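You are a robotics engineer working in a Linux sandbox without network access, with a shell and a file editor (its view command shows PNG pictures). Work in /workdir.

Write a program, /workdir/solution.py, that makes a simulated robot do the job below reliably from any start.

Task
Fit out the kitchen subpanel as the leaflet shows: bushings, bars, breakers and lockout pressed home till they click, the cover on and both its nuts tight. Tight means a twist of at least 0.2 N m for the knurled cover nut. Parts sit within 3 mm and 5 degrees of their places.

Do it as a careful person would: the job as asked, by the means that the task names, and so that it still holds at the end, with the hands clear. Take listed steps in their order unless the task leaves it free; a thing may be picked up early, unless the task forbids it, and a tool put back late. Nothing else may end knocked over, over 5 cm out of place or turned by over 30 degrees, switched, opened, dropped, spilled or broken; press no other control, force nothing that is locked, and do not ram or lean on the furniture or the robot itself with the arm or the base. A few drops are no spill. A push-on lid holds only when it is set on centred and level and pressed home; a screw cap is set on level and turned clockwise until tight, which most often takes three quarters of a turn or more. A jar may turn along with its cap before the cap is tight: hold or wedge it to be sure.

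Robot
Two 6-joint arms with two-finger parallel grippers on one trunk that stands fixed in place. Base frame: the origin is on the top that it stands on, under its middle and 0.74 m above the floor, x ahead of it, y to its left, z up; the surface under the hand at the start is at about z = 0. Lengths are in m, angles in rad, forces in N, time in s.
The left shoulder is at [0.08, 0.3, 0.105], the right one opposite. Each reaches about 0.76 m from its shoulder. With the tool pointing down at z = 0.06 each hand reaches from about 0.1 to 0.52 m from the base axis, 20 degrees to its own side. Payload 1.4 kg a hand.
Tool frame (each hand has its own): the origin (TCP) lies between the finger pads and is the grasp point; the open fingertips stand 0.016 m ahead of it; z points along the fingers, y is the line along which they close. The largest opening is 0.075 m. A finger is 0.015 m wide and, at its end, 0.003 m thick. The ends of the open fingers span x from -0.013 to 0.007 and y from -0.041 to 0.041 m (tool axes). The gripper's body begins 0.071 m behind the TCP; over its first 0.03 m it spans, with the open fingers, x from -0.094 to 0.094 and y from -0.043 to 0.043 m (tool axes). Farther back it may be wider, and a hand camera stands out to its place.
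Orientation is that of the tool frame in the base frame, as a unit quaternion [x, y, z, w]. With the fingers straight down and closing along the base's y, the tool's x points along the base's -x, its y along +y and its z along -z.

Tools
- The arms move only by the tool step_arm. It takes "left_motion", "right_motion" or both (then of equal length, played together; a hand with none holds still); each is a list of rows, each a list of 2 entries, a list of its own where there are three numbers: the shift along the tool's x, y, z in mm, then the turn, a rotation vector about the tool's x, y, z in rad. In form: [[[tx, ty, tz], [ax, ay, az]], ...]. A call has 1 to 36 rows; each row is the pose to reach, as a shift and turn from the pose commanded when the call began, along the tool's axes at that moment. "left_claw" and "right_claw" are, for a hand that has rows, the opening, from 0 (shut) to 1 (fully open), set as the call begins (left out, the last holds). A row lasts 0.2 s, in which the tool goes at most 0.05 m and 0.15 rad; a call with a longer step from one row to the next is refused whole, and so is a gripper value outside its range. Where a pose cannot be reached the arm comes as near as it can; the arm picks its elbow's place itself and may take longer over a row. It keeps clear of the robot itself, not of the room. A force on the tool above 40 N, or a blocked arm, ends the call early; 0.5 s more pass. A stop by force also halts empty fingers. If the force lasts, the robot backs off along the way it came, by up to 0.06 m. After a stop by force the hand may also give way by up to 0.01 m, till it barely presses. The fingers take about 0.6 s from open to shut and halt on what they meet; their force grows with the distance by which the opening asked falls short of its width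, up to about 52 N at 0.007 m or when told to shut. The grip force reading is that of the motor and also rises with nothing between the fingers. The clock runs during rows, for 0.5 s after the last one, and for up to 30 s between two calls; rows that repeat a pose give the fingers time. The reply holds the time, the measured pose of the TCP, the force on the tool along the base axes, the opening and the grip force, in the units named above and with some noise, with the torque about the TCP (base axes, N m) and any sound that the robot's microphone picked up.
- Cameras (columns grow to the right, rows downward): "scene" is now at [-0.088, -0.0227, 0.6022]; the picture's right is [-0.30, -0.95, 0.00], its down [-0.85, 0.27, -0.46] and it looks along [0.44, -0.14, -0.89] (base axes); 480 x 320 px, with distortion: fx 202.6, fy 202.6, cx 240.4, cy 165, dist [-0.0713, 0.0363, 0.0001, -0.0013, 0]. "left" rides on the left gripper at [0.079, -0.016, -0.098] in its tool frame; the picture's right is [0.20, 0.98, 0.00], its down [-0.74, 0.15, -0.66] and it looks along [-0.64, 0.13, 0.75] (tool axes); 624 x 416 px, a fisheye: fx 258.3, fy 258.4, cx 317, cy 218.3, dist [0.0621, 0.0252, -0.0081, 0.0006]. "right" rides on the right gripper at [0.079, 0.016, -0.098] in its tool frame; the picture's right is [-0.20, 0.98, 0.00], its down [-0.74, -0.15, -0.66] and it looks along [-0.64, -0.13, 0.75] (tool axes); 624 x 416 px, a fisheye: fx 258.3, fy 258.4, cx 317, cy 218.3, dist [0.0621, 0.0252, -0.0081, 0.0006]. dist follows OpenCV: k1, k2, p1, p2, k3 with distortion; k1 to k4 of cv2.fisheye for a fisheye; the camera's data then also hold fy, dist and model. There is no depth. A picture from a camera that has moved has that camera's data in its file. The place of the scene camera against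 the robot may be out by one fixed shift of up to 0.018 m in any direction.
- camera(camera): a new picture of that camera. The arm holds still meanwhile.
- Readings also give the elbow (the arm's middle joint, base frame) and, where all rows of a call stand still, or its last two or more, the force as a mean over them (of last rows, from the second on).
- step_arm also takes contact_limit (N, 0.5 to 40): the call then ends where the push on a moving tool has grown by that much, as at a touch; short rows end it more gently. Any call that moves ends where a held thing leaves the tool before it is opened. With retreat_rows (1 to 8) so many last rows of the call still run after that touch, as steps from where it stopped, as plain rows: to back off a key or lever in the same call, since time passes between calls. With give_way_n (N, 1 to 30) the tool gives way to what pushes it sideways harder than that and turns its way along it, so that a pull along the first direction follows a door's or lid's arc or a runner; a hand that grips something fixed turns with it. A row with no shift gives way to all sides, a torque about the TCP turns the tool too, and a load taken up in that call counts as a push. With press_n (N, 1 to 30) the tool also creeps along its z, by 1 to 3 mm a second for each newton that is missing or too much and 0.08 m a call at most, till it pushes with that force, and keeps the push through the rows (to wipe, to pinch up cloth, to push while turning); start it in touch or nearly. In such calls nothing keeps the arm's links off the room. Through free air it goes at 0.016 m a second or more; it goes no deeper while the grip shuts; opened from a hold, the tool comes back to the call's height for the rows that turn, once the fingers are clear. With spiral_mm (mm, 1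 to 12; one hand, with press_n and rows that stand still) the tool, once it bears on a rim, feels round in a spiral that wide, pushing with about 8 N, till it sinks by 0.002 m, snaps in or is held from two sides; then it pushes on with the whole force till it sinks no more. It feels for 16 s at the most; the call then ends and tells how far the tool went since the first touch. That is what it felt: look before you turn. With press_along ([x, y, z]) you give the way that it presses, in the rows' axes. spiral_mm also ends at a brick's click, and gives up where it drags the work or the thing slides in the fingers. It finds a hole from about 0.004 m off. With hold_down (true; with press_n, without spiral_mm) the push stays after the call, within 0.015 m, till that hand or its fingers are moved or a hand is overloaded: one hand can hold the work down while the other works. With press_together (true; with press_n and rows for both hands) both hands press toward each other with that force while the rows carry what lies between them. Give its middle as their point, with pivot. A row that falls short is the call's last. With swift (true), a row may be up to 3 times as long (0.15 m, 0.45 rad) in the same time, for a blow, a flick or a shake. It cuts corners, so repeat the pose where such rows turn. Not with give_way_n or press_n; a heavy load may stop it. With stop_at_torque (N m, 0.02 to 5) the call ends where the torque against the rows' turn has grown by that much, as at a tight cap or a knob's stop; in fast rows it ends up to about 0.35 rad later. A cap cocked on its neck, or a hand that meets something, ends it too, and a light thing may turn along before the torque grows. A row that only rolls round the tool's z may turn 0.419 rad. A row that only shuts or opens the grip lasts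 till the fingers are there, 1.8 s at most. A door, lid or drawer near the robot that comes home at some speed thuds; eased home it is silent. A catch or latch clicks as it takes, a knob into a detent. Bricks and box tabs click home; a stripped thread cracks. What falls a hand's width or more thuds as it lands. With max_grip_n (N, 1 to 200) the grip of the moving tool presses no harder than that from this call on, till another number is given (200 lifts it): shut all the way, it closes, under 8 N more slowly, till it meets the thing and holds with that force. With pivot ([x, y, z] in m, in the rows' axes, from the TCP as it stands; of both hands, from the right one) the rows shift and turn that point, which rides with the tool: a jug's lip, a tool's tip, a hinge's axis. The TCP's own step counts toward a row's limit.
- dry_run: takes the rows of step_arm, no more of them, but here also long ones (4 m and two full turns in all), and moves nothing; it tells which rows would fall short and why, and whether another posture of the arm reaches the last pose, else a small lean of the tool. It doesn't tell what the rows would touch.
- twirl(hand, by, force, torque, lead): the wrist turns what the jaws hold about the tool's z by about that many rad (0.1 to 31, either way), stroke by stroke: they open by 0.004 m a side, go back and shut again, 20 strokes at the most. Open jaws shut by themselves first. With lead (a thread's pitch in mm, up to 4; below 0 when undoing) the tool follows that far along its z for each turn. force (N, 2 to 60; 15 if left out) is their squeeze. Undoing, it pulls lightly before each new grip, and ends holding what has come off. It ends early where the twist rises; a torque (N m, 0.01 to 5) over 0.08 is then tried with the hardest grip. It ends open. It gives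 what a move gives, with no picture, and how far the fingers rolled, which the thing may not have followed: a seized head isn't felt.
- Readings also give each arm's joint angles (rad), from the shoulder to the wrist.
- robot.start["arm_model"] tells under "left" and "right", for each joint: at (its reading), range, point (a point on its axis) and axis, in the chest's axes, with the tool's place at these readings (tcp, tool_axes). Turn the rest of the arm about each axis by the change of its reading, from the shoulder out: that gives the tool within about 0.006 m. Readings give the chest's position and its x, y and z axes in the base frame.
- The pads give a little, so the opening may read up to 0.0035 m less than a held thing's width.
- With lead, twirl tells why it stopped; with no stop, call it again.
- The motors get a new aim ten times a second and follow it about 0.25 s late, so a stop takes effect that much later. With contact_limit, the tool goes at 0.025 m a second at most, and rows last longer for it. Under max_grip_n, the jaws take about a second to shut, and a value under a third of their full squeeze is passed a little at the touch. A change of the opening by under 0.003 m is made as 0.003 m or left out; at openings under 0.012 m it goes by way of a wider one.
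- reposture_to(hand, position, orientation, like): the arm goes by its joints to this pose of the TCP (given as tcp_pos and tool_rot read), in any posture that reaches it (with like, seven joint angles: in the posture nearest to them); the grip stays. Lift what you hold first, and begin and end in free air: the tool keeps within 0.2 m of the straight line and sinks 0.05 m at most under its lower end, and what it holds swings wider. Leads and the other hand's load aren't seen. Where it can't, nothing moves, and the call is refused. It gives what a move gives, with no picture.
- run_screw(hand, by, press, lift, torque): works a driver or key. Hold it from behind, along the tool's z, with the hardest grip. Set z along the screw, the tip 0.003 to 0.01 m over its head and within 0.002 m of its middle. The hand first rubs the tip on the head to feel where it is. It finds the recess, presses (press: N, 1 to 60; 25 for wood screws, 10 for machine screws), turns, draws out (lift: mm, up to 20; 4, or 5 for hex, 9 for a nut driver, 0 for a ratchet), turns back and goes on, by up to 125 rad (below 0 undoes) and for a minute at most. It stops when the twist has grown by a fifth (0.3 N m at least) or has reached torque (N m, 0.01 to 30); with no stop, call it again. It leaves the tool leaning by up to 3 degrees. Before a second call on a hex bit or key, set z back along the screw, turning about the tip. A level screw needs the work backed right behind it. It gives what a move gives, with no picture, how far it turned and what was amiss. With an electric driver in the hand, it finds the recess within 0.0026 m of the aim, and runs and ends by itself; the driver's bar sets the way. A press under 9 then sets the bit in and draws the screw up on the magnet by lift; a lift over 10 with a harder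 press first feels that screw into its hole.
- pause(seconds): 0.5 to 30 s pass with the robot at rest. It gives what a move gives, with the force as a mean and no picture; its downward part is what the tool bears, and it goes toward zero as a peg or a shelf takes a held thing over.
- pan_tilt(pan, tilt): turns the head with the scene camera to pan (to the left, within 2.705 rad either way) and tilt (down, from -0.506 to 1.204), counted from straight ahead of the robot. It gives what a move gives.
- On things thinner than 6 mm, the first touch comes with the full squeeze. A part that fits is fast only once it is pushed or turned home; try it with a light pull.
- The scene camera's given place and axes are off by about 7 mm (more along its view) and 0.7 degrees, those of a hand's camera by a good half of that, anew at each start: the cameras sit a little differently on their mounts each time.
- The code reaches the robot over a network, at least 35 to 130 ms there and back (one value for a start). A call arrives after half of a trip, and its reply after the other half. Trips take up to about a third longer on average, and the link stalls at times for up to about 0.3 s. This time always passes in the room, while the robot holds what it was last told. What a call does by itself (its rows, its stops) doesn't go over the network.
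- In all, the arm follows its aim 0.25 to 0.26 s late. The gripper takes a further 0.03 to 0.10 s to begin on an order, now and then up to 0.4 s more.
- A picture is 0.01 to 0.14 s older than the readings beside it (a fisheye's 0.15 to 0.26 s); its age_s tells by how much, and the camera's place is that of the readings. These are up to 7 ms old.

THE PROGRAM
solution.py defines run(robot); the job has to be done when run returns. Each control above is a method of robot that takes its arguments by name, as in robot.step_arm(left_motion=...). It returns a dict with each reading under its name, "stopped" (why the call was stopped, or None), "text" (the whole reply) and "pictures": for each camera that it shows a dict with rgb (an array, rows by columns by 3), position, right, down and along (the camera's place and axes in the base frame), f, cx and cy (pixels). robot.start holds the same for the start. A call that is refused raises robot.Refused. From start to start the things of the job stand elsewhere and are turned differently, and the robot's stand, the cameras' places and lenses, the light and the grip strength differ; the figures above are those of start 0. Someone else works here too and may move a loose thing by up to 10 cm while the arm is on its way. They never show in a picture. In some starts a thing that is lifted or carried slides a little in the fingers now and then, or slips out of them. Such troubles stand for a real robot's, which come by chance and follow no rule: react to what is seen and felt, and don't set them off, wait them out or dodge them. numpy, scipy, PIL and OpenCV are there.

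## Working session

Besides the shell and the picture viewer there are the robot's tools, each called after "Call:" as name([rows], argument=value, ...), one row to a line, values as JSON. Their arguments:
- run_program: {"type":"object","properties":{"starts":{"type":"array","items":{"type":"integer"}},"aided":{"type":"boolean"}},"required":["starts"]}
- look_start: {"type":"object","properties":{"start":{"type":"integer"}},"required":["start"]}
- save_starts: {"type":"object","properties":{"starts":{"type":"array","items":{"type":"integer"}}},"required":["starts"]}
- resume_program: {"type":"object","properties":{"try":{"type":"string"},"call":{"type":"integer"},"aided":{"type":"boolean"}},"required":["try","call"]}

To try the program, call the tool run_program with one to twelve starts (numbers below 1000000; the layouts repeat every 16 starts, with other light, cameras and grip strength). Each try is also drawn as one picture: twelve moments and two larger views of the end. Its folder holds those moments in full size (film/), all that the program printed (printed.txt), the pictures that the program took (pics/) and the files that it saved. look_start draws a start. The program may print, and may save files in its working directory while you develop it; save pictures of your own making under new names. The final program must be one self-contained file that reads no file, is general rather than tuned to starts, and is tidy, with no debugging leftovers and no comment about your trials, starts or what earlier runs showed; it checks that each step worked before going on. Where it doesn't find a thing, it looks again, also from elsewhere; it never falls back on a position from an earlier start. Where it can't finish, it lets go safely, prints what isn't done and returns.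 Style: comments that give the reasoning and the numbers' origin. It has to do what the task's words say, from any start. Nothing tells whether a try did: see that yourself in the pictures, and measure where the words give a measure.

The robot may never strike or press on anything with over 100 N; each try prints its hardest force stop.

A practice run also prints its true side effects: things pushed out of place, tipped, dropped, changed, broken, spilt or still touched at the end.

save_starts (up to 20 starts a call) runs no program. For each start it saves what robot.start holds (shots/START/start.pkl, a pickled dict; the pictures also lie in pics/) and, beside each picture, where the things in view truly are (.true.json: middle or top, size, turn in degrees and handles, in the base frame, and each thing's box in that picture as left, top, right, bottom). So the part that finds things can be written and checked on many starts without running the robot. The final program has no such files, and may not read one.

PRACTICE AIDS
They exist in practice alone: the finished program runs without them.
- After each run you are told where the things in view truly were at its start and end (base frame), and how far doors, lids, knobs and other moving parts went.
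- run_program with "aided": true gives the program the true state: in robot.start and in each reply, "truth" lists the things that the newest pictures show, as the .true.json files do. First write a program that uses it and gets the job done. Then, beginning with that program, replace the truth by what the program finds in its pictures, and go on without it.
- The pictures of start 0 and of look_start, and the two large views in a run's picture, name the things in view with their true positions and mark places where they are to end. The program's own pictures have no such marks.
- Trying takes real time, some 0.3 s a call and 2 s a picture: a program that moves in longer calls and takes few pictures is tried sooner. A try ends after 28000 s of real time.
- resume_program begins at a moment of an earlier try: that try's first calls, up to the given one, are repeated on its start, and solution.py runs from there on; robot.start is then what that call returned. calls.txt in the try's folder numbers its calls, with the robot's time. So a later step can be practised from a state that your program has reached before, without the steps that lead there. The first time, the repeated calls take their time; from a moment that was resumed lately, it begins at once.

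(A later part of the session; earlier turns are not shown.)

Call:
run_program(starts=[200,201,202,203,204,205,206,207,208,209,210,211])

```text
start 200: the program ran to its end; ended at 1601 s after 875 calls; force stops 2, the hardest at 44 N; side effects: none; picture: runs/026_start200/film.png
truly, at the start (base frame, m): subpanel cover middle [0.274, 0.17, 0.015], turned -100.0 degrees; cable bushing middle [0.333, -0.38, 0.011], turned -69.0 degrees; cable bushing middle [0.166, -0.358, 0.011], turned -105.0 degrees; cable bushing middle [0.238, -0.46, 0.011], turned -80.0 degrees; cable bushing middle [0.209, -0.567, 0.011], turned -98.0 degrees; white neutral bar middle [0.511, 0.04, 0.011], turned -89.0 degrees; green ground bar middle [0.565, 0.031, 0.011], turned -120.0 degrees; wide main breaker middle [0.428, -0.432, 0.034], turned -84.0 degrees; yellow topped breaker middle [0.323, -0.527, 0.034], turned -86.0 degrees; blue topped breaker middle [0.334, -0.427, 0.034], turned -91.0 degrees; white topped breaker middle [0.457, -0.56, 0.034], turned -81.0 degrees; yellow topped breaker middle [0.53, -0.509, 0.034], turned -95.0 degrees; yellow topped breaker middle [0.337, -0.639, 0.034], turned -105.0 degrees; blue topped breaker middle [0.319, -0.472, 0.034], turned -89.0 degrees; knurled cover nut middle [0.506, -0.057, 0.007], turned -76.0 degrees; knurled cover nut middle [0.599, 0.125, 0.007], turned -76.0 degrees
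truly, at the end (base frame, m): subpanel cover middle [0.33, -0.201, 0.077], turned -90.0 degrees; wide main breaker middle [0.375, -0.116, 0.054], turned -90.0 degrees; yellow topped breaker middle [0.375, -0.242, 0.054], turned -90.0 degrees; blue topped breaker middle [0.375, -0.186, 0.054], turned -90.0 degrees; white topped breaker middle [0.375, -0.214, 0.054], turned -90.0 degrees; yellow topped breaker middle [0.375, -0.27, 0.054], turned -89.0 degrees; yellow topped breaker middle [0.375, -0.158, 0.054], turned -90.0 degrees; blue topped breaker middle [0.375, -0.298, 0.054], turned -90.0 degrees; knurled cover nut middle [0.3, -0.081, 0.072], turned 62.0 degrees; knurled cover nut middle [0.3, -0.319, 0.072], turned -122.0 degrees; handle lockout middle [0.365, -0.116, 0.086], turned -89.0 degrees

start 201: the program ran to its end; ended at 1548 s after 855 calls; force stops 0; side effects: none; picture: runs/026_start201/film.png
truly, at the start (base frame, m): subpanel cover middle [0.282, 0.168, 0.015], turned -119.0 degrees; cable bushing middle [0.329, -0.364, 0.011], turned -82.0 degrees; cable bushing middle [0.235, -0.474, 0.011], turned -65.0 degrees; cable bushing middle [0.161, -0.448, 0.011], turned -118.0 degrees; cable bushing middle [0.191, -0.571, 0.011], turned -114.0 degrees; white neutral bar middle [0.481, -0.044, 0.011], turned -67.0 degrees; green ground bar middle [0.538, 0.146, 0.011], turned -114.0 degrees; wide main breaker middle [0.441, -0.404, 0.034], turned -52.0 degrees; yellow topped breaker middle [0.31, -0.525, 0.034], turned -104.0 degrees; blue topped breaker middle [0.323, -0.424, 0.034], turned -88.0 degrees; white topped breaker middle [0.421, -0.584, 0.034], turned -61.0 degrees; yellow topped breaker middle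 [0.426, -0.502, 0.034], turned -84.0 degrees; yellow topped breaker middle [0.309, -0.596, 0.034], turned -91.0 degrees; blue topped breaker middle [0.191, -0.342, 0.034], turned -68.0 degrees; knurled cover nut middle [0.547, 0.022, 0.007], turned -66.0 degrees; knurled cover nut middle [0.606, 0.035, 0.007], turned -64.0 degrees
truly, at the end (base frame, m): subpanel cover middle [0.33, -0.2, 0.077], turned -91.0 degrees; wide main breaker middle [0.375, -0.116, 0.054], turned -90.0 degrees; yellow topped breaker middle [0.375, -0.158, 0.054], turned -90.0 degrees; blue topped breaker middle [0.375, -0.186, 0.054], turned -90.0 degrees; white topped breaker middle [0.375, -0.214, 0.054], turned -91.0 degrees; yellow topped breaker middle [0.375, -0.242, 0.054], turned -90.0 degrees; yellow topped breaker middle [0.375, -0.27, 0.054], turned -90.0 degrees; blue topped breaker middle [0.375, -0.298, 0.054], turned -91.0 degrees; knurled cover nut middle [0.3, -0.081, 0.072], turned 143.0 degrees; knurled cover nut middle [0.3, -0.319, 0.072], turned -31.0 degrees; handle lockout middle [0.365, -0.116, 0.086], turned 90.0 degrees

start 202: the program ran to its end; ended at 1424 s after 809 calls; force stops 0; side effects: none; picture: runs/026_start202/film.png
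truly, at the start (base frame, m): subpanel cover middle [0.265, 0.205, 0.015], turned -73.0 degrees; cable bushing middle [0.175, -0.31, 0.011], turned -88.0 degrees; cable bushing middle [0.139, -0.417, 0.011], turned -79.0 degrees; cable bushing middle [0.121, -0.491, 0.011], turned -89.0 degrees; cable bushing middle [0.244, -0.533, 0.011], turned -53.0 degrees; white neutral bar middle [0.442, 0.103, 0.011], turned -70.0 degrees; green ground bar middle [0.464, 0.2, 0.011], turned -91.0 degrees; wide main breaker middle [0.378, -0.351, 0.034], turned -98.0 degrees; yellow topped breaker middle [0.261, -0.469, 0.034], turned -95.0 degrees; blue topped breaker middle [0.271, -0.355, 0.034], turned -92.0 degrees; white topped breaker middle [0.457, -0.513, 0.034], turned -96.0 degrees; yellow topped breaker middle [0.401, -0.429, 0.034], turned -87.0 degrees; yellow topped breaker middle [0.34, -0.55, 0.034], turned -87.0 degrees; blue topped breaker middle [0.259, -0.398, 0.034], turned -89.0 degrees; knurled cover nut middle [0.4, -0.019, 0.007], turned -101.0 degrees; knurled cover nut middle [0.549, 0.175, 0.007], turned -118.0 degrees
truly, at the end (base frame, m): subpanel cover middle [0.281, -0.15, 0.077], turned -90.0 degrees; wide main breaker middle [0.325, -0.066, 0.054], turned -90.0 degrees; yellow topped breaker middle [0.325, -0.192, 0.054], turned -90.0 degrees; blue topped breaker middle [0.325, -0.136, 0.054], turned -90.0 degrees; white topped breaker middle [0.325, -0.164, 0.054], turned -90.0 degrees; yellow topped breaker middle [0.325, -0.108, 0.054], turned -90.0 degrees; yellow topped breaker middle [0.325, -0.22, 0.054], turned -90.0 degrees; blue topped breaker middle [0.325, -0.248, 0.054], turned -90.0 degrees; knurled cover nut middle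 [0.25, -0.269, 0.072], turned -76.0 degrees; knurled cover nut middle [0.25, -0.031, 0.072], turned -167.0 degrees; handle lockout middle [0.315, -0.066, 0.086], turned 90.0 degrees

start 203: the program ran to its end; ended at 1420 s after 801 calls; force stops 0; side effects: none; picture: runs/026_start203/film.png
truly, at the start (base frame, m): subpanel cover middle [0.27, 0.202, 0.015], turned -86.0 degrees; cable bushing middle [0.162, -0.234, 0.011], turned -86.0 degrees; cable bushing middle [0.261, -0.362, 0.011], turned -81.0 degrees; cable bushing middle [0.157, -0.465, 0.011], turned -85.0 degrees; cable bushing middle [0.24, -0.548, 0.011], turned -113.0 degrees; white neutral bar middle [0.421, 0.047, 0.011], turned -97.0 degrees; green ground bar middle [0.504, 0.088, 0.011], turned -114.0 degrees; wide main breaker middle [0.44, -0.365, 0.034], turned -67.0 degrees; yellow topped breaker middle [0.314, -0.496, 0.034], turned -85.0 degrees; blue topped breaker middle [0.336, -0.377, 0.034], turned -95.0 degrees; white topped breaker middle [0.426, -0.568, 0.034], turned -61.0 degrees; yellow topped breaker middle [0.423, -0.47, 0.034], turned -103.0 degrees; yellow topped breaker middle [0.331, -0.568, 0.034], turned -88.0 degrees; blue topped breaker middle [0.322, -0.442, 0.034], turned -89.0 degrees; knurled cover nut middle [0.607, -0.021, 0.007], turned -111.0 degrees; knurled cover nut middle [0.561, 0.064, 0.007], turned -67.0 degrees
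truly, at the end (base frame, m): subpanel cover middle [0.33, -0.151, 0.077], turned -90.0 degrees; wide main breaker middle [0.375, -0.066, 0.054], turned -90.0 degrees; yellow topped breaker middle [0.375, -0.192, 0.054], turned -90.0 degrees; blue topped breaker middle [0.375, -0.136, 0.054], turned -90.0 degrees; white topped breaker middle [0.375, -0.164, 0.054], turned -90.0 degrees; yellow topped breaker middle [0.375, -0.108, 0.054], turned -89.0 degrees; yellow topped breaker middle [0.375, -0.22, 0.054], turned -90.0 degrees; blue topped breaker middle [0.375, -0.248, 0.054], turned -90.0 degrees; knurled cover nut middle [0.3, -0.269, 0.072], turned 104.0 degrees; knurled cover nut middle [0.3, -0.031, 0.072], turned 140.0 degrees; handle lockout middle [0.365, -0.066, 0.086], turned 90.0 degrees

start 204: the program ran to its end; ended at 1465 s after 864 calls; force stops 0; side effects: none; picture: runs/026_start204/film.png
truly, at the start (base frame, m): subpanel cover middle [0.273, 0.156, 0.015], turned -92.0 degrees; cable bushing middle [0.212, -0.356, 0.011], turned -84.0 degrees; cable bushing middle [0.167, -0.427, 0.011], turned -66.0 degrees; cable bushing middle [0.121, -0.5, 0.011], turned -59.0 degrees; cable bushing middle [0.297, -0.642, 0.011], turned -66.0 degrees; white neutral bar middle [0.428, 0.112, 0.011], turned -74.0 degrees; green ground bar middle [0.448, 0.22, 0.011], turned -57.0 degrees; wide main breaker middle [0.434, -0.409, 0.034], turned -96.0 degrees; yellow topped breaker middle [0.325, -0.534, 0.034], turned -101.0 degrees; blue topped breaker middle [0.335, -0.421, 0.034], turned -74.0 degrees; white topped breaker middle [0.513, -0.577, 0.034], turned -76.0 degrees; yellow topped breaker middle [0.444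, -0.49, 0.034], turned -98.0 degrees; yellow topped breaker middle [0.356, -0.59, 0.034], turned -92.0 degrees; blue topped breaker middle [0.336, -0.484, 0.034], turned -87.0 degrees; knurled cover nut middle [0.432, 0.025, 0.007], turned -81.0 degrees; knurled cover nut middle [0.677, 0.02, 0.007], turned -124.0 degrees
truly, at the end (base frame, m): subpanel cover middle [0.33, -0.201, 0.077], turned -90.0 degrees; wide main breaker middle [0.375, -0.116, 0.054], turned -90.0 degrees; yellow topped breaker middle [0.375, -0.158, 0.054], turned -90.0 degrees; blue topped breaker middle [0.375, -0.298, 0.054], turned -90.0 degrees; white topped breaker middle [0.375, -0.214, 0.054], turned -89.0 degrees; yellow topped breaker middle [0.375, -0.27, 0.054], turned -90.0 degrees; yellow topped breaker middle [0.375, -0.242, 0.054], turned -90.0 degrees; blue topped breaker middle [0.375, -0.186, 0.054], turned -90.0 degrees; knurled cover nut middle [0.3, -0.081, 0.072], turned 171.0 degrees; knurled cover nut middle [0.3, -0.319, 0.072], turned 35.0 degrees; handle lockout middle [0.365, -0.116, 0.086], turned -90.0 degrees

start 205: the program ran to its end; ended at 1429 s after 837 calls; force stops 0; side effects: none; picture: runs/026_start205/film.png
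truly, at the start (base frame, m): subpanel cover middle [0.268, 0.164, 0.015], turned -99.0 degrees; cable bushing middle [0.196, -0.365, 0.011], turned -93.0 degrees; cable bushing middle [0.198, -0.465, 0.011], turned -55.0 degrees; cable bushing middle [0.178, -0.518, 0.011], turned -90.0 degrees; cable bushing middle [0.196, -0.596, 0.011], turned -124.0 degrees; white neutral bar middle [0.549, 0.016, 0.011], turned -68.0 degrees; green ground bar middle [0.52, 0.129, 0.011], turned -95.0 degrees; wide main breaker middle [0.435, -0.398, 0.034], turned -72.0 degrees; yellow topped breaker middle [0.332, -0.543, 0.034], turned -77.0 degrees; blue topped breaker middle [0.31, -0.38, 0.034], turned -86.0 degrees; white topped breaker middle [0.549, -0.561, 0.034], turned -89.0 degrees; yellow topped breaker middle [0.422, -0.482, 0.034], turned -106.0 degrees; yellow topped breaker middle [0.413, -0.613, 0.034], turned -83.0 degrees; blue topped breaker middle [0.318, -0.474, 0.034], turned -100.0 degrees; knurled cover nut middle [0.428, 0.12, 0.007], turned -56.0 degrees; knurled cover nut middle [0.62, 0.009, 0.007], turned -82.0 degrees
truly, at the end (base frame, m): subpanel cover middle [0.329, -0.201, 0.077], turned -90.0 degrees; wide main breaker middle [0.375, -0.116, 0.054], turned -90.0 degrees; yellow topped breaker middle [0.375, -0.242, 0.054], turned -90.0 degrees; blue topped breaker middle [0.375, -0.186, 0.054], turned -90.0 degrees; white topped breaker middle [0.375, -0.214, 0.054], turned -90.0 degrees; yellow topped breaker middle [0.375, -0.158, 0.054], turned -90.0 degrees; yellow topped breaker middle [0.375, -0.27, 0.054], turned -90.0 degrees; blue topped breaker middle [0.375, -0.298, 0.054], turned -90.0 degrees; knurled cover nut middle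 [0.3, -0.081, 0.072], turned -70.0 degrees; knurled cover nut middle [0.3, -0.319, 0.072], turned -91.0 degrees; handle lockout middle [0.365, -0.116, 0.086], turned 90.0 degrees

start 206: the program ran to its end; ended at 1502 s after 826 calls; force stops 0; side effects: none; picture: runs/026_start206/film.png
truly, at the start (base frame, m): subpanel cover middle [0.331, 0.175, 0.015], turned -102.0 degrees; cable bushing middle [0.151, -0.306, 0.011], turned -120.0 degrees; cable bushing middle [0.292, -0.385, 0.011], turned -117.0 degrees; cable bushing middle [0.19, -0.494, 0.011], turned -109.0 degrees; cable bushing middle [0.243, -0.551, 0.011], turned -110.0 degrees; white neutral bar middle [0.486, 0.052, 0.011], turned -91.0 degrees; green ground bar middle [0.539, 0.159, 0.011], turned -125.0 degrees; wide main breaker middle [0.47, -0.326, 0.034], turned -88.0 degrees; yellow topped breaker middle [0.317, -0.531, 0.034], turned -84.0 degrees; blue topped breaker middle [0.378, -0.411, 0.034], turned -104.0 degrees; white topped breaker middle [0.447, -0.598, 0.034], turned -103.0 degrees; yellow topped breaker middle [0.439, -0.496, 0.034], turned -76.0 degrees; yellow topped breaker middle [0.35, -0.606, 0.034], turned -117.0 degrees; blue topped breaker middle [0.341, -0.465, 0.034], turned -96.0 degrees; knurled cover nut middle [0.619, 0.015, 0.007], turned -67.0 degrees; knurled cover nut middle [0.531, 0.04, 0.007], turned -117.0 degrees
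truly, at the end (base frame, m): subpanel cover middle [0.331, -0.201, 0.077], turned -90.0 degrees; wide main breaker middle [0.375, -0.116, 0.054], turned -90.0 degrees; yellow topped breaker middle [0.375, -0.27, 0.054], turned -90.0 degrees; blue topped breaker middle [0.375, -0.186, 0.054], turned -90.0 degrees; white topped breaker middle [0.375, -0.214, 0.054], turned -90.0 degrees; yellow topped breaker middle [0.375, -0.242, 0.054], turned -90.0 degrees; yellow topped breaker middle [0.375, -0.158, 0.054], turned -90.0 degrees; blue topped breaker middle [0.375, -0.298, 0.054], turned -90.0 degrees; knurled cover nut middle [0.3, -0.319, 0.072], turned -77.0 degrees; knurled cover nut middle [0.3, -0.081, 0.072], turned -88.0 degrees; handle lockout middle [0.365, -0.116, 0.086], turned 90.0 degrees

start 207: the program ran to its end; ended at 1439 s after 772 calls; force stops 0; side effects: none; picture: runs/026_start207/film.png
truly, at the start (base frame, m): subpanel cover middle [0.318, 0.161, 0.015], turned -78.0 degrees; cable bushing middle [0.143, -0.36, 0.011], turned -103.0 degrees; cable bushing middle [0.153, -0.461, 0.011], turned -69.0 degrees; cable bushing middle [0.233, -0.448, 0.011], turned -88.0 degrees; cable bushing middle [0.223, -0.611, 0.011], turned -104.0 degrees; white neutral bar middle [0.525, 0.014, 0.011], turned -116.0 degrees; green ground bar middle [0.475, 0.071, 0.011], turned -92.0 degrees; wide main breaker middle [0.428, -0.409, 0.034], turned -70.0 degrees; yellow topped breaker middle [0.334, -0.532, 0.034], turned -82.0 degrees; blue topped breaker middle [0.311, -0.395, 0.034], turned -99.0 degrees; white topped breaker middle [0.502, -0.579, 0.034], turned -94.0 degrees; yellow topped breaker middle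 [0.452, -0.532, 0.034], turned -89.0 degrees; yellow topped breaker middle [0.338, -0.636, 0.034], turned -72.0 degrees; blue topped breaker middle [0.323, -0.478, 0.034], turned -91.0 degrees; knurled cover nut middle [0.443, -0.093, 0.007], turned -86.0 degrees; knurled cover nut middle [0.602, 0.071, 0.007], turned -116.0 degrees
truly, at the end (base frame, m): subpanel cover middle [0.331, -0.2, 0.077], turned -90.0 degrees; wide main breaker middle [0.375, -0.116, 0.054], turned -90.0 degrees; yellow topped breaker middle [0.375, -0.158, 0.054], turned -90.0 degrees; blue topped breaker middle [0.375, -0.186, 0.054], turned -90.0 degrees; white topped breaker middle [0.375, -0.214, 0.054], turned -90.0 degrees; yellow topped breaker middle [0.375, -0.27, 0.054], turned -90.0 degrees; yellow topped breaker middle [0.375, -0.242, 0.054], turned -90.0 degrees; blue topped breaker middle [0.375, -0.298, 0.054], turned -90.0 degrees; knurled cover nut middle [0.3, -0.319, 0.072], turned 158.0 degrees; knurled cover nut middle [0.3, -0.081, 0.072], turned 108.0 degrees; handle lockout middle [0.365, -0.116, 0.086], turned 90.0 degrees

start 208: the program ran to its end; ended at 1366 s after 782 calls; force stops 1, the hardest at 40 N; side effects: none; picture: runs/026_start208/film.png
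truly, at the start (base frame, m): subpanel cover middle [0.284, 0.178, 0.015], turned -111.0 degrees; cable bushing middle [0.182, -0.287, 0.011], turned -65.0 degrees; cable bushing middle [0.152, -0.374, 0.011], turned -94.0 degrees; cable bushing middle [0.175, -0.453, 0.011], turned -76.0 degrees; cable bushing middle [0.244, -0.588, 0.011], turned -120.0 degrees; white neutral bar middle [0.464, 0.069, 0.011], turned -77.0 degrees; green ground bar middle [0.568, 0.144, 0.011], turned -119.0 degrees; wide main breaker middle [0.425, -0.367, 0.034], turned -106.0 degrees; yellow topped breaker middle [0.326, -0.487, 0.034], turned -91.0 degrees; blue topped breaker middle [0.315, -0.335, 0.034], turned -105.0 degrees; white topped breaker middle [0.501, -0.511, 0.034], turned -99.0 degrees; yellow topped breaker middle [0.453, -0.45, 0.034], turned -99.0 degrees; yellow topped breaker middle [0.432, -0.569, 0.034], turned -78.0 degrees; blue topped breaker middle [0.314, -0.416, 0.034], turned -86.0 degrees; knurled cover nut middle [0.58, 0.051, 0.007], turned -98.0 degrees; knurled cover nut middle [0.652, 0.069, 0.007], turned -125.0 degrees
truly, at the end (base frame, m): subpanel cover middle [0.33, -0.149, 0.077], turned -90.0 degrees; cable bushing middle [0.262, -0.18, 0.018], turned -50.0 degrees; cable bushing middle [0.262, -0.12, 0.018], turned -61.0 degrees; cable bushing middle [0.262, -0.06, 0.018], turned -92.0 degrees; wide main breaker middle [0.375, -0.066, 0.054], turned -91.0 degrees; yellow topped breaker middle [0.375, -0.192, 0.054], turned -90.0 degrees; blue topped breaker middle [0.375, -0.136, 0.054], turned -90.0 degrees; white topped breaker middle [0.375, -0.164, 0.054], turned -90.0 degrees; yellow topped breaker middle [0.375, -0.108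, 0.054], turned -90.0 degrees; yellow topped breaker middle [0.375, -0.22, 0.054], turned -90.0 degrees; blue topped breaker middle [0.375, -0.248, 0.054], turned -90.0 degrees; knurled cover nut middle [0.3, -0.269, 0.072], turned -78.0 degrees; knurled cover nut middle [0.3, -0.031, 0.072], turned 92.0 degrees; handle lockout middle [0.365, -0.066, 0.086], turned 90.0 degrees

start 209: the program ran to its end; ended at 309 s after 188 calls; force stops 0; side effects: none; picture: runs/026_start209/film.png
truly, at the start (base frame, m): subpanel cover middle [0.309, 0.168, 0.015], turned -99.0 degrees; cable bushing middle [0.132, -0.349, 0.011], turned -78.0 degrees; cable bushing middle [0.258, -0.471, 0.011], turned -60.0 degrees; cable bushing middle [0.174, -0.457, 0.011], turned -54.0 degrees; cable bushing middle [0.147, -0.527, 0.011], turned -93.0 degrees; white neutral bar middle [0.551, 0.0, 0.011], turned -91.0 degrees; green ground bar middle [0.516, 0.121, 0.011], turned -68.0 degrees; wide main breaker middle [0.429, -0.396, 0.034], turned -102.0 degrees; yellow topped breaker middle [0.31, -0.532, 0.034], turned -92.0 degrees; blue topped breaker middle [0.32, -0.402, 0.034], turned -79.0 degrees; white topped breaker middle [0.428, -0.597, 0.034], turned -86.0 degrees; yellow topped breaker middle [0.437, -0.485, 0.034], turned -92.0 degrees; yellow topped breaker middle [0.331, -0.624, 0.034], turned -77.0 degrees; blue topped breaker middle [0.344, -0.474, 0.034], turned -97.0 degrees; knurled cover nut middle [0.591, 0.021, 0.007], turned -58.0 degrees; knurled cover nut middle [0.58, 0.113, 0.007], turned -110.0 degrees
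truly, at the end (base frame, m): subpanel cover middle [0.309, 0.168, 0.015], turned -99.0 degrees; cable bushing middle [0.132, -0.349, 0.011], turned -78.0 degrees; cable bushing middle [0.262, -0.23, 0.018], turned -92.0 degrees; cable bushing middle [0.262, -0.11, 0.018], turned -22.0 degrees; cable bushing middle [0.262, -0.17, 0.018], turned -52.0 degrees; white neutral bar middle [0.551, 0.0, 0.011], turned -91.0 degrees; green ground bar middle [0.516, 0.121, 0.011], turned -68.0 degrees; wide main breaker middle [0.429, -0.396, 0.034], turned -102.0 degrees; yellow topped breaker middle [0.31, -0.532, 0.034], turned -92.0 degrees; blue topped breaker middle [0.32, -0.402, 0.034], turned -79.0 degrees; white topped breaker middle [0.428, -0.597, 0.034], turned -86.0 degrees; yellow topped breaker middle [0.437, -0.485, 0.034], turned -92.0 degrees; yellow topped breaker middle [0.331, -0.624, 0.034], turned -77.0 degrees; blue topped breaker middle [0.344, -0.474, 0.034], turned -97.0 degrees; knurled cover nut middle [0.591, 0.021, 0.007], turned -58.0 degrees; knurled cover nut middle [0.58, 0.113, 0.007], turned -110.0 degrees
The right arm didn't get clear: the right arm was stopped: out of reach.
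The right arm didn't get clear: the right arm was stopped: out of reach.
The right arm didn't get clear: the right arm was stopped: out of reach.

start 210: the program ran to its end; ended at 1378 s after 810 calls; force stops 0; side effects: none; picture: runs/026_start210/film.png
truly, at the start (base frame, m): subpanel cover middle [0.315, 0.158, 0.015], turned -81.0 degrees; cable bushing middle [0.197, -0.277, 0.011], turned -120.0 degrees; cable bushing middle [0.182, -0.394, 0.011], turned -117.0 degrees; cable bushing middle [0.221, -0.474, 0.011], turned -79.0 degrees; cable bushing middle [0.15, -0.52, 0.011], turned -103.0 degrees; white neutral bar middle [0.498, 0.04, 0.011], turned -95.0 degrees; green ground bar middle [0.554, 0.035, 0.011], turned -121.0 degrees; wide main breaker middle [0.425, -0.422, 0.034], turned -105.0 degrees; yellow topped breaker middle [0.343, -0.551, 0.034], turned -90.0 degrees; blue topped breaker middle [0.32, -0.422, 0.034], turned -100.0 degrees; white topped breaker middle [0.46, -0.59, 0.034], turned -117.0 degrees; yellow topped breaker middle [0.487, -0.496, 0.034], turned -104.0 degrees; yellow topped breaker middle [0.358, -0.624, 0.034], turned -91.0 degrees; blue topped breaker middle [0.343, -0.492, 0.034], turned -100.0 degrees; knurled cover nut middle [0.474, -0.07, 0.007], turned -80.0 degrees; knurled cover nut middle [0.582, 0.106, 0.007], turned -76.0 degrees
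truly, at the end (base frame, m): subpanel cover middle [0.33, -0.2, 0.077], turned -90.0 degrees; wide main breaker middle [0.375, -0.116, 0.054], turned -90.0 degrees; yellow topped breaker middle [0.375, -0.158, 0.054], turned -90.0 degrees; blue topped breaker middle [0.375, -0.186, 0.054], turned -89.0 degrees; white topped breaker middle [0.375, -0.214, 0.054], turned -90.0 degrees; yellow topped breaker middle [0.375, -0.27, 0.054], turned -89.0 degrees; yellow topped breaker middle [0.375, -0.242, 0.054], turned -90.0 degrees; blue topped breaker middle [0.375, -0.298, 0.054], turned -89.0 degrees; knurled cover nut middle [0.3, -0.081, 0.072], turned 12.0 degrees; knurled cover nut middle [0.3, -0.319, 0.072], turned 45.0 degrees; handle lockout middle [0.365, -0.116, 0.086], turned 90.0 degrees

start 211: the program ran to its end; ended at 416 s after 188 calls; force stops 0; side effects: none; picture: runs/026_start211/film.png
truly, at the start (base frame, m): subpanel cover middle [0.279, 0.16, 0.015], turned -79.0 degrees; cable bushing middle [0.199, -0.358, 0.011], turned -83.0 degrees; cable bushing middle [0.172, -0.46, 0.011], turned -80.0 degrees; cable bushing middle [0.241, -0.462, 0.011], turned -70.0 degrees; cable bushing middle [0.17, -0.535, 0.011], turned -72.0 degrees; white neutral bar middle [0.456, -0.031, 0.011], turned -124.0 degrees; green ground bar middle [0.46, 0.202, 0.011], turned -90.0 degrees; wide main breaker middle [0.471, -0.376, 0.034], turned -97.0 degrees; yellow topped breaker middle [0.323, -0.524, 0.034], turned -87.0 degrees; blue topped breaker middle [0.351, -0.394, 0.034], turned -115.0 degrees; white topped breaker middle [0.418, -0.603, 0.034], turned -129.0 degrees; yellow topped breaker middle [0.476,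 -0.479, 0.034], turned -66.0 degrees; yellow topped breaker middle [0.322, -0.596, 0.034], turned -89.0 degrees; blue topped breaker middle [0.338, -0.449, 0.034], turned -91.0 degrees; knurled cover nut middle [0.554, 0.054, 0.007], turned -120.0 degrees; knurled cover nut middle [0.649, 0.005, 0.007], turned -60.0 degrees
truly, at the end (base frame, m): subpanel cover middle [0.279, 0.16, 0.015], turned -79.0 degrees; cable bushing middle [0.135, -0.321, 0.011], turned -83.0 degrees; cable bushing middle [0.262, -0.23, 0.018], turned -49.0 degrees; cable bushing middle [0.262, -0.17, 0.018], turned -37.0 degrees; cable bushing middle [0.262, -0.11, 0.018], turned -42.0 degrees; white neutral bar middle [0.456, -0.031, 0.011], turned -124.0 degrees; green ground bar middle [0.46, 0.202, 0.011], turned -90.0 degrees; wide main breaker middle [0.471, -0.376, 0.034], turned -97.0 degrees; yellow topped breaker middle [0.323, -0.524, 0.034], turned -87.0 degrees; blue topped breaker middle [0.351, -0.394, 0.034], turned -115.0 degrees; white topped breaker middle [0.418, -0.603, 0.034], turned -129.0 degrees; yellow topped breaker middle [0.476, -0.479, 0.034], turned -66.0 degrees; yellow topped breaker middle [0.322, -0.596, 0.034], turned -89.0 degrees; blue topped breaker middle [0.338, -0.449, 0.034], turned -91.0 degrees; knurled cover nut middle [0.554, 0.054, 0.007], turned -120.0 degrees; knurled cover nut middle [0.649, 0.005, 0.007], turned -60.0 degrees
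The right arm didn't get clear: the way up or down is out of reach.
The right arm didn't get clear: the right arm was stopped: out of reach.
The right arm didn't get clear: the way up or down is out of reach.
```

```bash
cd /workdir; N=6 python dev/sum.py 026 2>&1 | cut -c1-220 | head -70; echo; tail -32 runs/026_start209/dev.txt | cut -c1-330
```

```text
## 026_start200
<4 neutral> [379s p47 m158] SLID 2.3 [-0. 0. 2.]
<5 ground> [428s p53 m188] TROUBLE the ground isn't seen in the fingers
   [437s p56 m193] TROUBLE the ground isn't seen in the fingers
   [439s p57 m194] note right None ['heard: pop']
   [439s p57 m194] set down at [0.22 0. 0. ] up [0. 0. 1.] 0.44 [ 1.29 1.37 -1.75 0.62 -0.61 -1.19]
   [450s p58 m196] SLID 1.2 [-0.3 0.1 0.8]
   [497s p64 m222] SLID 2.3 [ 1. -0.2 4.9]
<14 nut> [1150s p129 m561] lowered (1.5, 1.6) [-0.3 -1. 4.6 -0.2 0.4 0. ] [-1. -3.5 -1. ]
<15 nut> [1328s p133 m624] set down at [0.22 0.04 0. ] up [0. 0. 1.] 0.44 [-1.13 1.44 -1.84 0.54 0.43 1.38]
<16 lockout> [1601s p145 m730] FINISHED 17
## 026_start201
<3 bushing> [262s p31 m103] UNSEEN bushing
   [267s p32 m104] UNSEEN bushing
   [273s p33 m105] aside [-0.001 -0.164 0.001] [-0.001 -0.164 0. ]
   [295s p37 m114] note right None ["right OOR: row 24 (row 24: the arm would meet the robot's body; short by 0.006 m and 0.0 rad)"]
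   [295s p38 m114] TROUBLE the bushing isn't seen in the fingers
   [298s p39 m116] note right None ["right OOR: row 4 (row 4: the arm would meet the robot's body; short by 0.003 m and 0.0 rad)"]
<5 ground> [484s p58 m201] set down at [0.18 0.02 0. ] up [0. 0. 1.] 0.4 [-1.06 1.21 -1.54 0.27 0.01 0.52]
<9 white> [726s p84 m345] TROUBLE the fingers missed the white
   [749s p88 m357] set down at [ 0.22 -0.5 0. ] up [0. 0. 1.] 0.52 [-0.71 1.57 -1.79 0.23 -0.02 1.21]
<14 nut> [1050s p120 m509] set down at [0.2 0.06 0. ] up [0. 0. 1.] 0.44 [-0.85 1.38 -1.8 0.26 -0.46 -1.82]
<15 nut> [1296s p130 m614] set down at [ 0.36 -0.4 0. ] up [0. 0. 1.] 0.43 [-0.59 1.33 -1.77 0.4 0.7 1.64]
<16 lockout> [1548s p142 m713] FINISHED 17
## 026_start202
<3 bushing> [281s p39 m102] TROUBLE the bushing isn't where it was
<4 neutral> [358s p49 m137] set down at [0.14 0.08 0. ] up [0. 0. 1.] 0.31 [-1.29 1.49 -1.88 0.4 0.02 -0.38]
<5 ground> [460s p60 m191] set down at [0.14 0.08 0. ] up [0. 0. 1.] 0.31 [-1.29 1.47 -1.85 0.37 0.03 -0.37]
<8 blue> [635s p80 m294] note right stopped in row 6: the held thing left the tool ['stopped in row 6: the held thing left the tool']
   [635s p80 m294] TROUBLE the blue has slipped out
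<9 white> [706s p90 m333] SLID 2.7 [0.2 2.1 2.4]
   [711s p91 m337] SLID 2.8 [0.2 2.1 2.4]
<14 nut> [937s p116 m466] set down at [0.18 0.06 0. ] up [0. 0. 1.] 0.41 [-1.11 1.53 -1.93 0.6 0.09 0.22]
<15 nut> [1171s p126 m557] set down at [ 0.26 -0.36 0. ] up [0. 0. 1.] 0.38 [-0.31 1.44 -1.91 0.32 0.03 0.01]
<16 lockout> [1424s p139 m670] FINISHED 17
## 026_start203
<5 ground> [368s p44 m167] set down at [0.16 0. 0. ] up [0. 0. 1.] 0.44 [-1.3 1.29 -1.64 0.35 -0.05 -1.3 ]
<6 main> [454s p54 m208] TROUBLE off, clear = self.find_edges(uv, N, step, 1.5) | File "solution.py", line 495, in find_edges | profile = profile + c
   [462s p56 m210] TROUBLE the main isn't seen in the fingers
   [464s p57 m211] set down at [ 0.14 -0.12 0. ] up [0. 0. 1.] 0.45 [ 0.98 1.75 -1.99 0.33 -0.01 -0.98]
<14 nut> [893s p104 m460] set down at [0.2 0.06 0. ] up [0. 0. 1.] 0.45 [-0.86 1.4 -1.8 0.33 -0.46 -1.76]
<15 nut> [1143s p114 m561] set down at [0.22 0.04 0. ] up [0. 0. 1.] 0.44 [-0.65 1.28 -1.74 0.34 -0.83 -1.74]
<16 lockout> [1420s p128 m673] FINISHED 17
## 026_start204
<4 neutral> [363s p47 m151] set down at [ 0.2 -0.02 0. ] up [0. 0. 1.] 0.4 [-1.04 1.18 -1.47 0.32 -0.04 1.05]
<5 ground> [440s p57 m187] TROUBLE the ground isn't where it was
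   [465s p62 m203] set down at [ 0.2 -0.02 0. ] up [0. 0. 1.] 0.43 [-1.05 1.19 -1.48 0.32 -0.04 1.06]
<9 white> [679s p87 m329] note right stopped in row 1: the held thing left the tool ['stopped in row 1: the held thing left the tool']
   [679s p87 m329] TROUBLE the white has slipped out
   [717s p93 m348] SLID 2.5 [0.4 2. 2. ]
   [722s p94 m352] SLID 2.5 [0.5 1.8 1.9]
   [725s p95 m356] SLID 2.6 [0.4 1.9 1.9]
<10 yellow> [766s p99 m381] SLID 1.5 [0.1 0.8 1.9]
   [772s p100 m386] SLID 1.5 [0.2 0.7 2. ]
<15 nut> [1157s p126 m580] raked [-31.3 14.2 -4.7] [ 4.7 -1.9 7.2]
   [1186s p131 m598] set down at [0.2 0.04 0. ] up [0. 0. 1.] 0.44 [-0.8 1.33 -1.76 0.25 -0.71 -1.89]
<16 lockout> [1465s p144 m720] FINISHED 17
## 026_start205
<4 neutral> [313s p39 m134] set down at [0.2 0. 0. ] up [0. 0. 1.] 0.42 [-1.3 1.4 -1.78 0.51 0.5 1.21]
<5 ground> [408s p50 m181] set down at [0.16 0. 0. ] up [0. 0. 1.] 0.44 [-1.05 1.23 -1.56 0.24 -0.15 1.01]
   [460s p56 m204] SLID 1.0 [-0. -0.1 0.8]
   [468s p57 m211] SLID 1.4 [-0.1 -0. 1.4]
<14 nut> [878s p103 m456] set down at [0.2 0.06 0. ] up [0. 0. 1.] 0.33 [-0.92 1.33 -1.73 0.35 -0.07 0.61]
<15 nut> [1117s p113 m559] set down at [0.22 0.06 0. ] up [0. 0. 1.] 0.45 [-1.27 1.3 -1.78 0.22 0.68 1.84]
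   [1191s p120 m598] lowered (2.2, 0.0) [ 2. 1.5 4.4 0.2 -0.1 -0. ] [-0.4 0.2 1.4]
<16 lockout> [1382s p126 m675] lowered (-0.0, 2.2) [ 0.3 -2.2 9.9 -0.1 0.2 0. ] [-4.1 -1.9 -1.6]
   [1393s p127 m684] lowered (0.0, -2.2) [ 0.1 2.7 10.1 -0.4 0.1 0.1] [-3.6 -1.3 -1.1]
   [1400s p128 m690] lowered (-1.8, -0.0) [ 4.1 1.2 10.5 0.1 -0.1 0.1] [-2.8 -1.1 -2.2]
   [1410s p129 m699] lowered (1.8, 0.0) [-1.8 0.1 0.6 -0.2 0.1 0.1] [-2.6 -1.9 0.6]
   [1429s p130 m707] FINISHED 17

[270s p38 m109]   note right None ["right hand out of reach, approached as far as the arm can: row 6 (row 6: the arm would meet the robot's body; short by 0.004 m and 0.0 rad)"]
[272s p38 m110] TROUBLE the right arm was stopped: out of reach
[272s p38 m110]   ckpt 148 trouble
[275s p39 m112]   note right None ["right hand out of reach, approached as far as the arm can: row 5 (row 5: the arm would meet the robot's body; short by 0.013 m and 0.0 rad)"]
[276s p39 m113] TROUBLE the right arm was stopped: out of reach
[276s p39 m113]   ckpt 152 trouble
[280s p40 m115]   note right None ["right hand out of reach, approached as far as the arm can: row 5 (row 5: the arm would meet the robot's body; short by 0.006 m and 0.0 rad)"]
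[282s p40 m116] TROUBLE the right arm was stopped: out of reach
[282s p40 m116]   ckpt 156 trouble
[284s p41 m118]   note right None ["right hand out of reach, approached as far as the arm can: row 3 (row 3: the arm would meet the robot's body; short by 0.011 m and 0.0 rad)"]
[286s p41 m119] TROUBLE the right arm was stopped: out of reach
[286s p41 m119]   ckpt 160 trouble
[288s p42 m121]   note right None ["right hand out of reach, approached as far as the arm can: row 2 (row 2: the arm would meet the robot's body; short by 0.011 m and 0.0 rad)"]
[290s p42 m122] TROUBLE the right arm was stopped: out of reach
[290s p42 m122]   ckpt 164 trouble
[292s p43 m124]   note right None ["right hand out of reach, approached as far as the arm can: row 2 (row 2: the arm would meet the robot's body; short by 0.009 m and 0.0 rad)"]
[293s p43 m125]   note right None ["right hand out of reach, approached as far as the arm can: row 1 (row 1: the arm would meet the robot's body; short by 0.003 m and 0.0 rad)"]
[293s p43 m125] TROUBLE the right arm was stopped: out of reach
[293s p43 m125]   ckpt 168 trouble
[296s p44 m127]   note right None ["right hand out of reach, approached as far as the arm can: row 2 (row 2: the arm would meet the robot's body; short by 0.014 m and 0.0 rad)"]
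[296s p44 m128] TROUBLE the right arm was stopped: out of reach
[296s p44 m128]   ckpt 172 trouble
[299s p45 m130]   note right None ["right hand out of reach, approached as far as the arm can: row 1 (row 1: the arm would meet the robot's body; short by 0.005 m and 0.017 rad)"]
[300s p45 m131] TROUBLE the right arm was stopped: out of reach
[300s p45 m131] GAVE UP the right arm was stopped: out of reach
[302s p46 m133]   note right None ["right hand out of reach, approached as far as the arm can: row 1 (row 1: the arm would meet the robot's body; short by 0.004 m and 0.0 rad)"]
[303s p46 m134] TROUBLE the right arm was stopped: out of reach
[305s p47 m136]   note right None ["right hand out of reach, approached as far as the arm can: row 1 (row 1: the arm would meet the robot's body; short by 0.005 m and 0.0 rad)"]
[306s p47 m137] TROUBLE the right arm was stopped: out of reach
[308s p48 m139]   note right None ["right hand out of reach, approached as far as the arm can: row 1 (row 1: the arm would meet the robot's body; short by 0.004 m and 0.0 rad)"]
[309s p48 m140] TROUBLE the right arm was stopped: out of reach
[309s p48 m140] FINISHED 3
```

```bash
cd /workdir && tail -42 runs/026_start211/dev.txt | cut -c1-300
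```

```text
[258s p36 m100]     new bushing [ 0.153 -0.317 -0.001] 0 up [-0. -0.  1.] -0.9
[258s p36 m100] TROUBLE the bushing isn't where it was
[258s p36 m100]   ckpt 136 trouble
[262s p38 m102]   rake right [ 0.152 -0.317 -0.001] [-0.72  1.48 -2.19  0.01  0.51  0.99] [ 0.004 -0.002  0.018] 0.0 [ 0.005 -0.06  -0.   ]
[277s p38 m103]   note right None ["right hand out of reach, approached as far as the arm can: row 9 (row 9: the arm would meet the robot's body; short by 0.006 m and 0.105 rad)"]
[280s p38 m104] TROUBLE the right arm was stopped: out of reach
[280s p38 m104]   ckpt 142 trouble
[283s p40 m106]     see yellow -0.42 0.99 31 0.34 [-2.6 -0.  -0.6  0.1 -0.2  1.7]
[283s p40 m106]   rake right [ 0.152 -0.317 -0.002] [-0.71  1.48 -2.19  0.01  0.51  0.99] [ 0.004 -0.002  0.018] 0.0 [ 0.005 -0.06  -0.   ]
[299s p40 m107]   note right None ["right hand out of reach, approached as far as the arm can: row 9 (row 9: the arm would meet the robot's body; short by 0.004 m and 0.07 rad)"]
[301s p40 m108] TROUBLE the right arm was stopped: out of reach
[301s p40 m108]   ckpt 148 trouble
[304s p42 m110]   rake right [ 0.153 -0.317 -0.003] [-0.73  1.48 -2.2   0.02  0.5   1.  ] [ 0.    -0.002  0.018] 0.0 [ 0.005 -0.06  -0.   ]
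[320s p42 m111]   note right None ["right hand out of reach, approached as far as the arm can: row 9 (row 9: the arm would meet the robot's body; short by 0.005 m and 0.087 rad)"]
[322s p42 m112] TROUBLE the right arm was stopped: out of reach
[322s p42 m112]   ckpt 154 trouble
[326s p44 m114]   rake right [ 0.152 -0.317 -0.004] [-0.72  1.48 -2.2   0.02  0.51  0.99] [ 0.004 -0.002  0.018] 0.0 [ 0.005 -0.06  -0.   ]
[340s p44 m115]   note right None ["right hand out of reach, approached as far as the arm can: row 8 (row 8: the arm would meet the robot's body; short by 0.003 m and 0.052 rad)"]
[343s p44 m116] TROUBLE the right arm was stopped: out of reach
[343s p44 m116]   ckpt 160 trouble
[346s p46 m118]   rake right [ 0.152 -0.315 -0.004] [-0.7   1.48 -2.2   0.02  0.51  0.99] [ 0.004 -0.002  0.018] 0.0 [ 0.006 -0.06  -0.   ]
[361s p46 m119]   note right None ["right hand out of reach, approached as far as the arm can: row 8 (row 8: the arm would meet the robot's body; short by 0.007 m and 0.105 rad)"]
[362s p46 m120]   note right None ["right hand out of reach, approached as far as the arm can: row 1 (row 1: the arm would meet the robot's body; short by 0.005 m and 0.105 rad)"]
[362s p46 m120] TROUBLE the right arm was stopped: out of reach
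[362s p46 m120]   ckpt 166 trouble
[365s p48 m122]   rake right [ 0.152 -0.315 -0.004] [-0.7   1.48 -2.2   0.02  0.51  0.99] [ 0.004 -0.002  0.018] 0.0 [ 0.006 -0.06  -0.   ]
[380s p48 m123]   note right None ["right hand out of reach, approached as far as the arm can: row 4 (row 4: the arm would meet the robot's body; short by 0.011 m and 0.105 rad)"]
[380s p48 m124]   note right None ["right hand out of reach, approached as far as the arm can: row 1 (row 1: the arm would meet the robot's body; short by 0.018 m and 0.105 rad)"]
[380s p48 m124] TROUBLE the right arm was stopped: out of reach
[380s p48 m124]   ckpt 172 trouble
[384s p50 m126]     see blue 0.01 0.46 191 0.39 [-18.6  26.8   2.    0.5  -0.2   2.7]
[384s p50 m126]     see blue -0.32 0.18 127 0.39 [-18.4 -29.1  10.2  -0.2   0.1   8.7]
[384s p50 m126]   rake right [ 0.152 -0.315 -0.004] [-0.7   1.48 -2.2   0.02  0.51  0.99] [ 0.004 -0.002  0.018] 0.0 [ 0.006 -0.06  -0.   ]
[402s p50 m127]   note right None ["right hand out of reach, approached as far as the arm can: row 3 (row 3: the arm would meet the robot's body; short by 0.006 m and 0.035 rad)"]
[403s p50 m128] TROUBLE the right arm was stopped: out of reach
[403s p50 m128] GAVE UP the right arm was stopped: out of reach
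[405s p51 m129] TROUBLE the way up or down is out of reach
[408s p53 m131]     see blue 0.04 0.5 241 0.38 [13.2  5.8  1.   1.   0.2  0.2]
[414s p53 m132]   note right None ['right hand out of reach, approached as far as the arm can: row 1 (row 1: joint 4 at its end (1 is at the shoulder); short by 0.005 m and 0.035 rad)']
[414s p53 m133] TROUBLE the right arm was stopped: out of reach
[416s p54 m134] TROUBLE the way up or down is out of reach
[416s p54 m134] FINISHED 3
```

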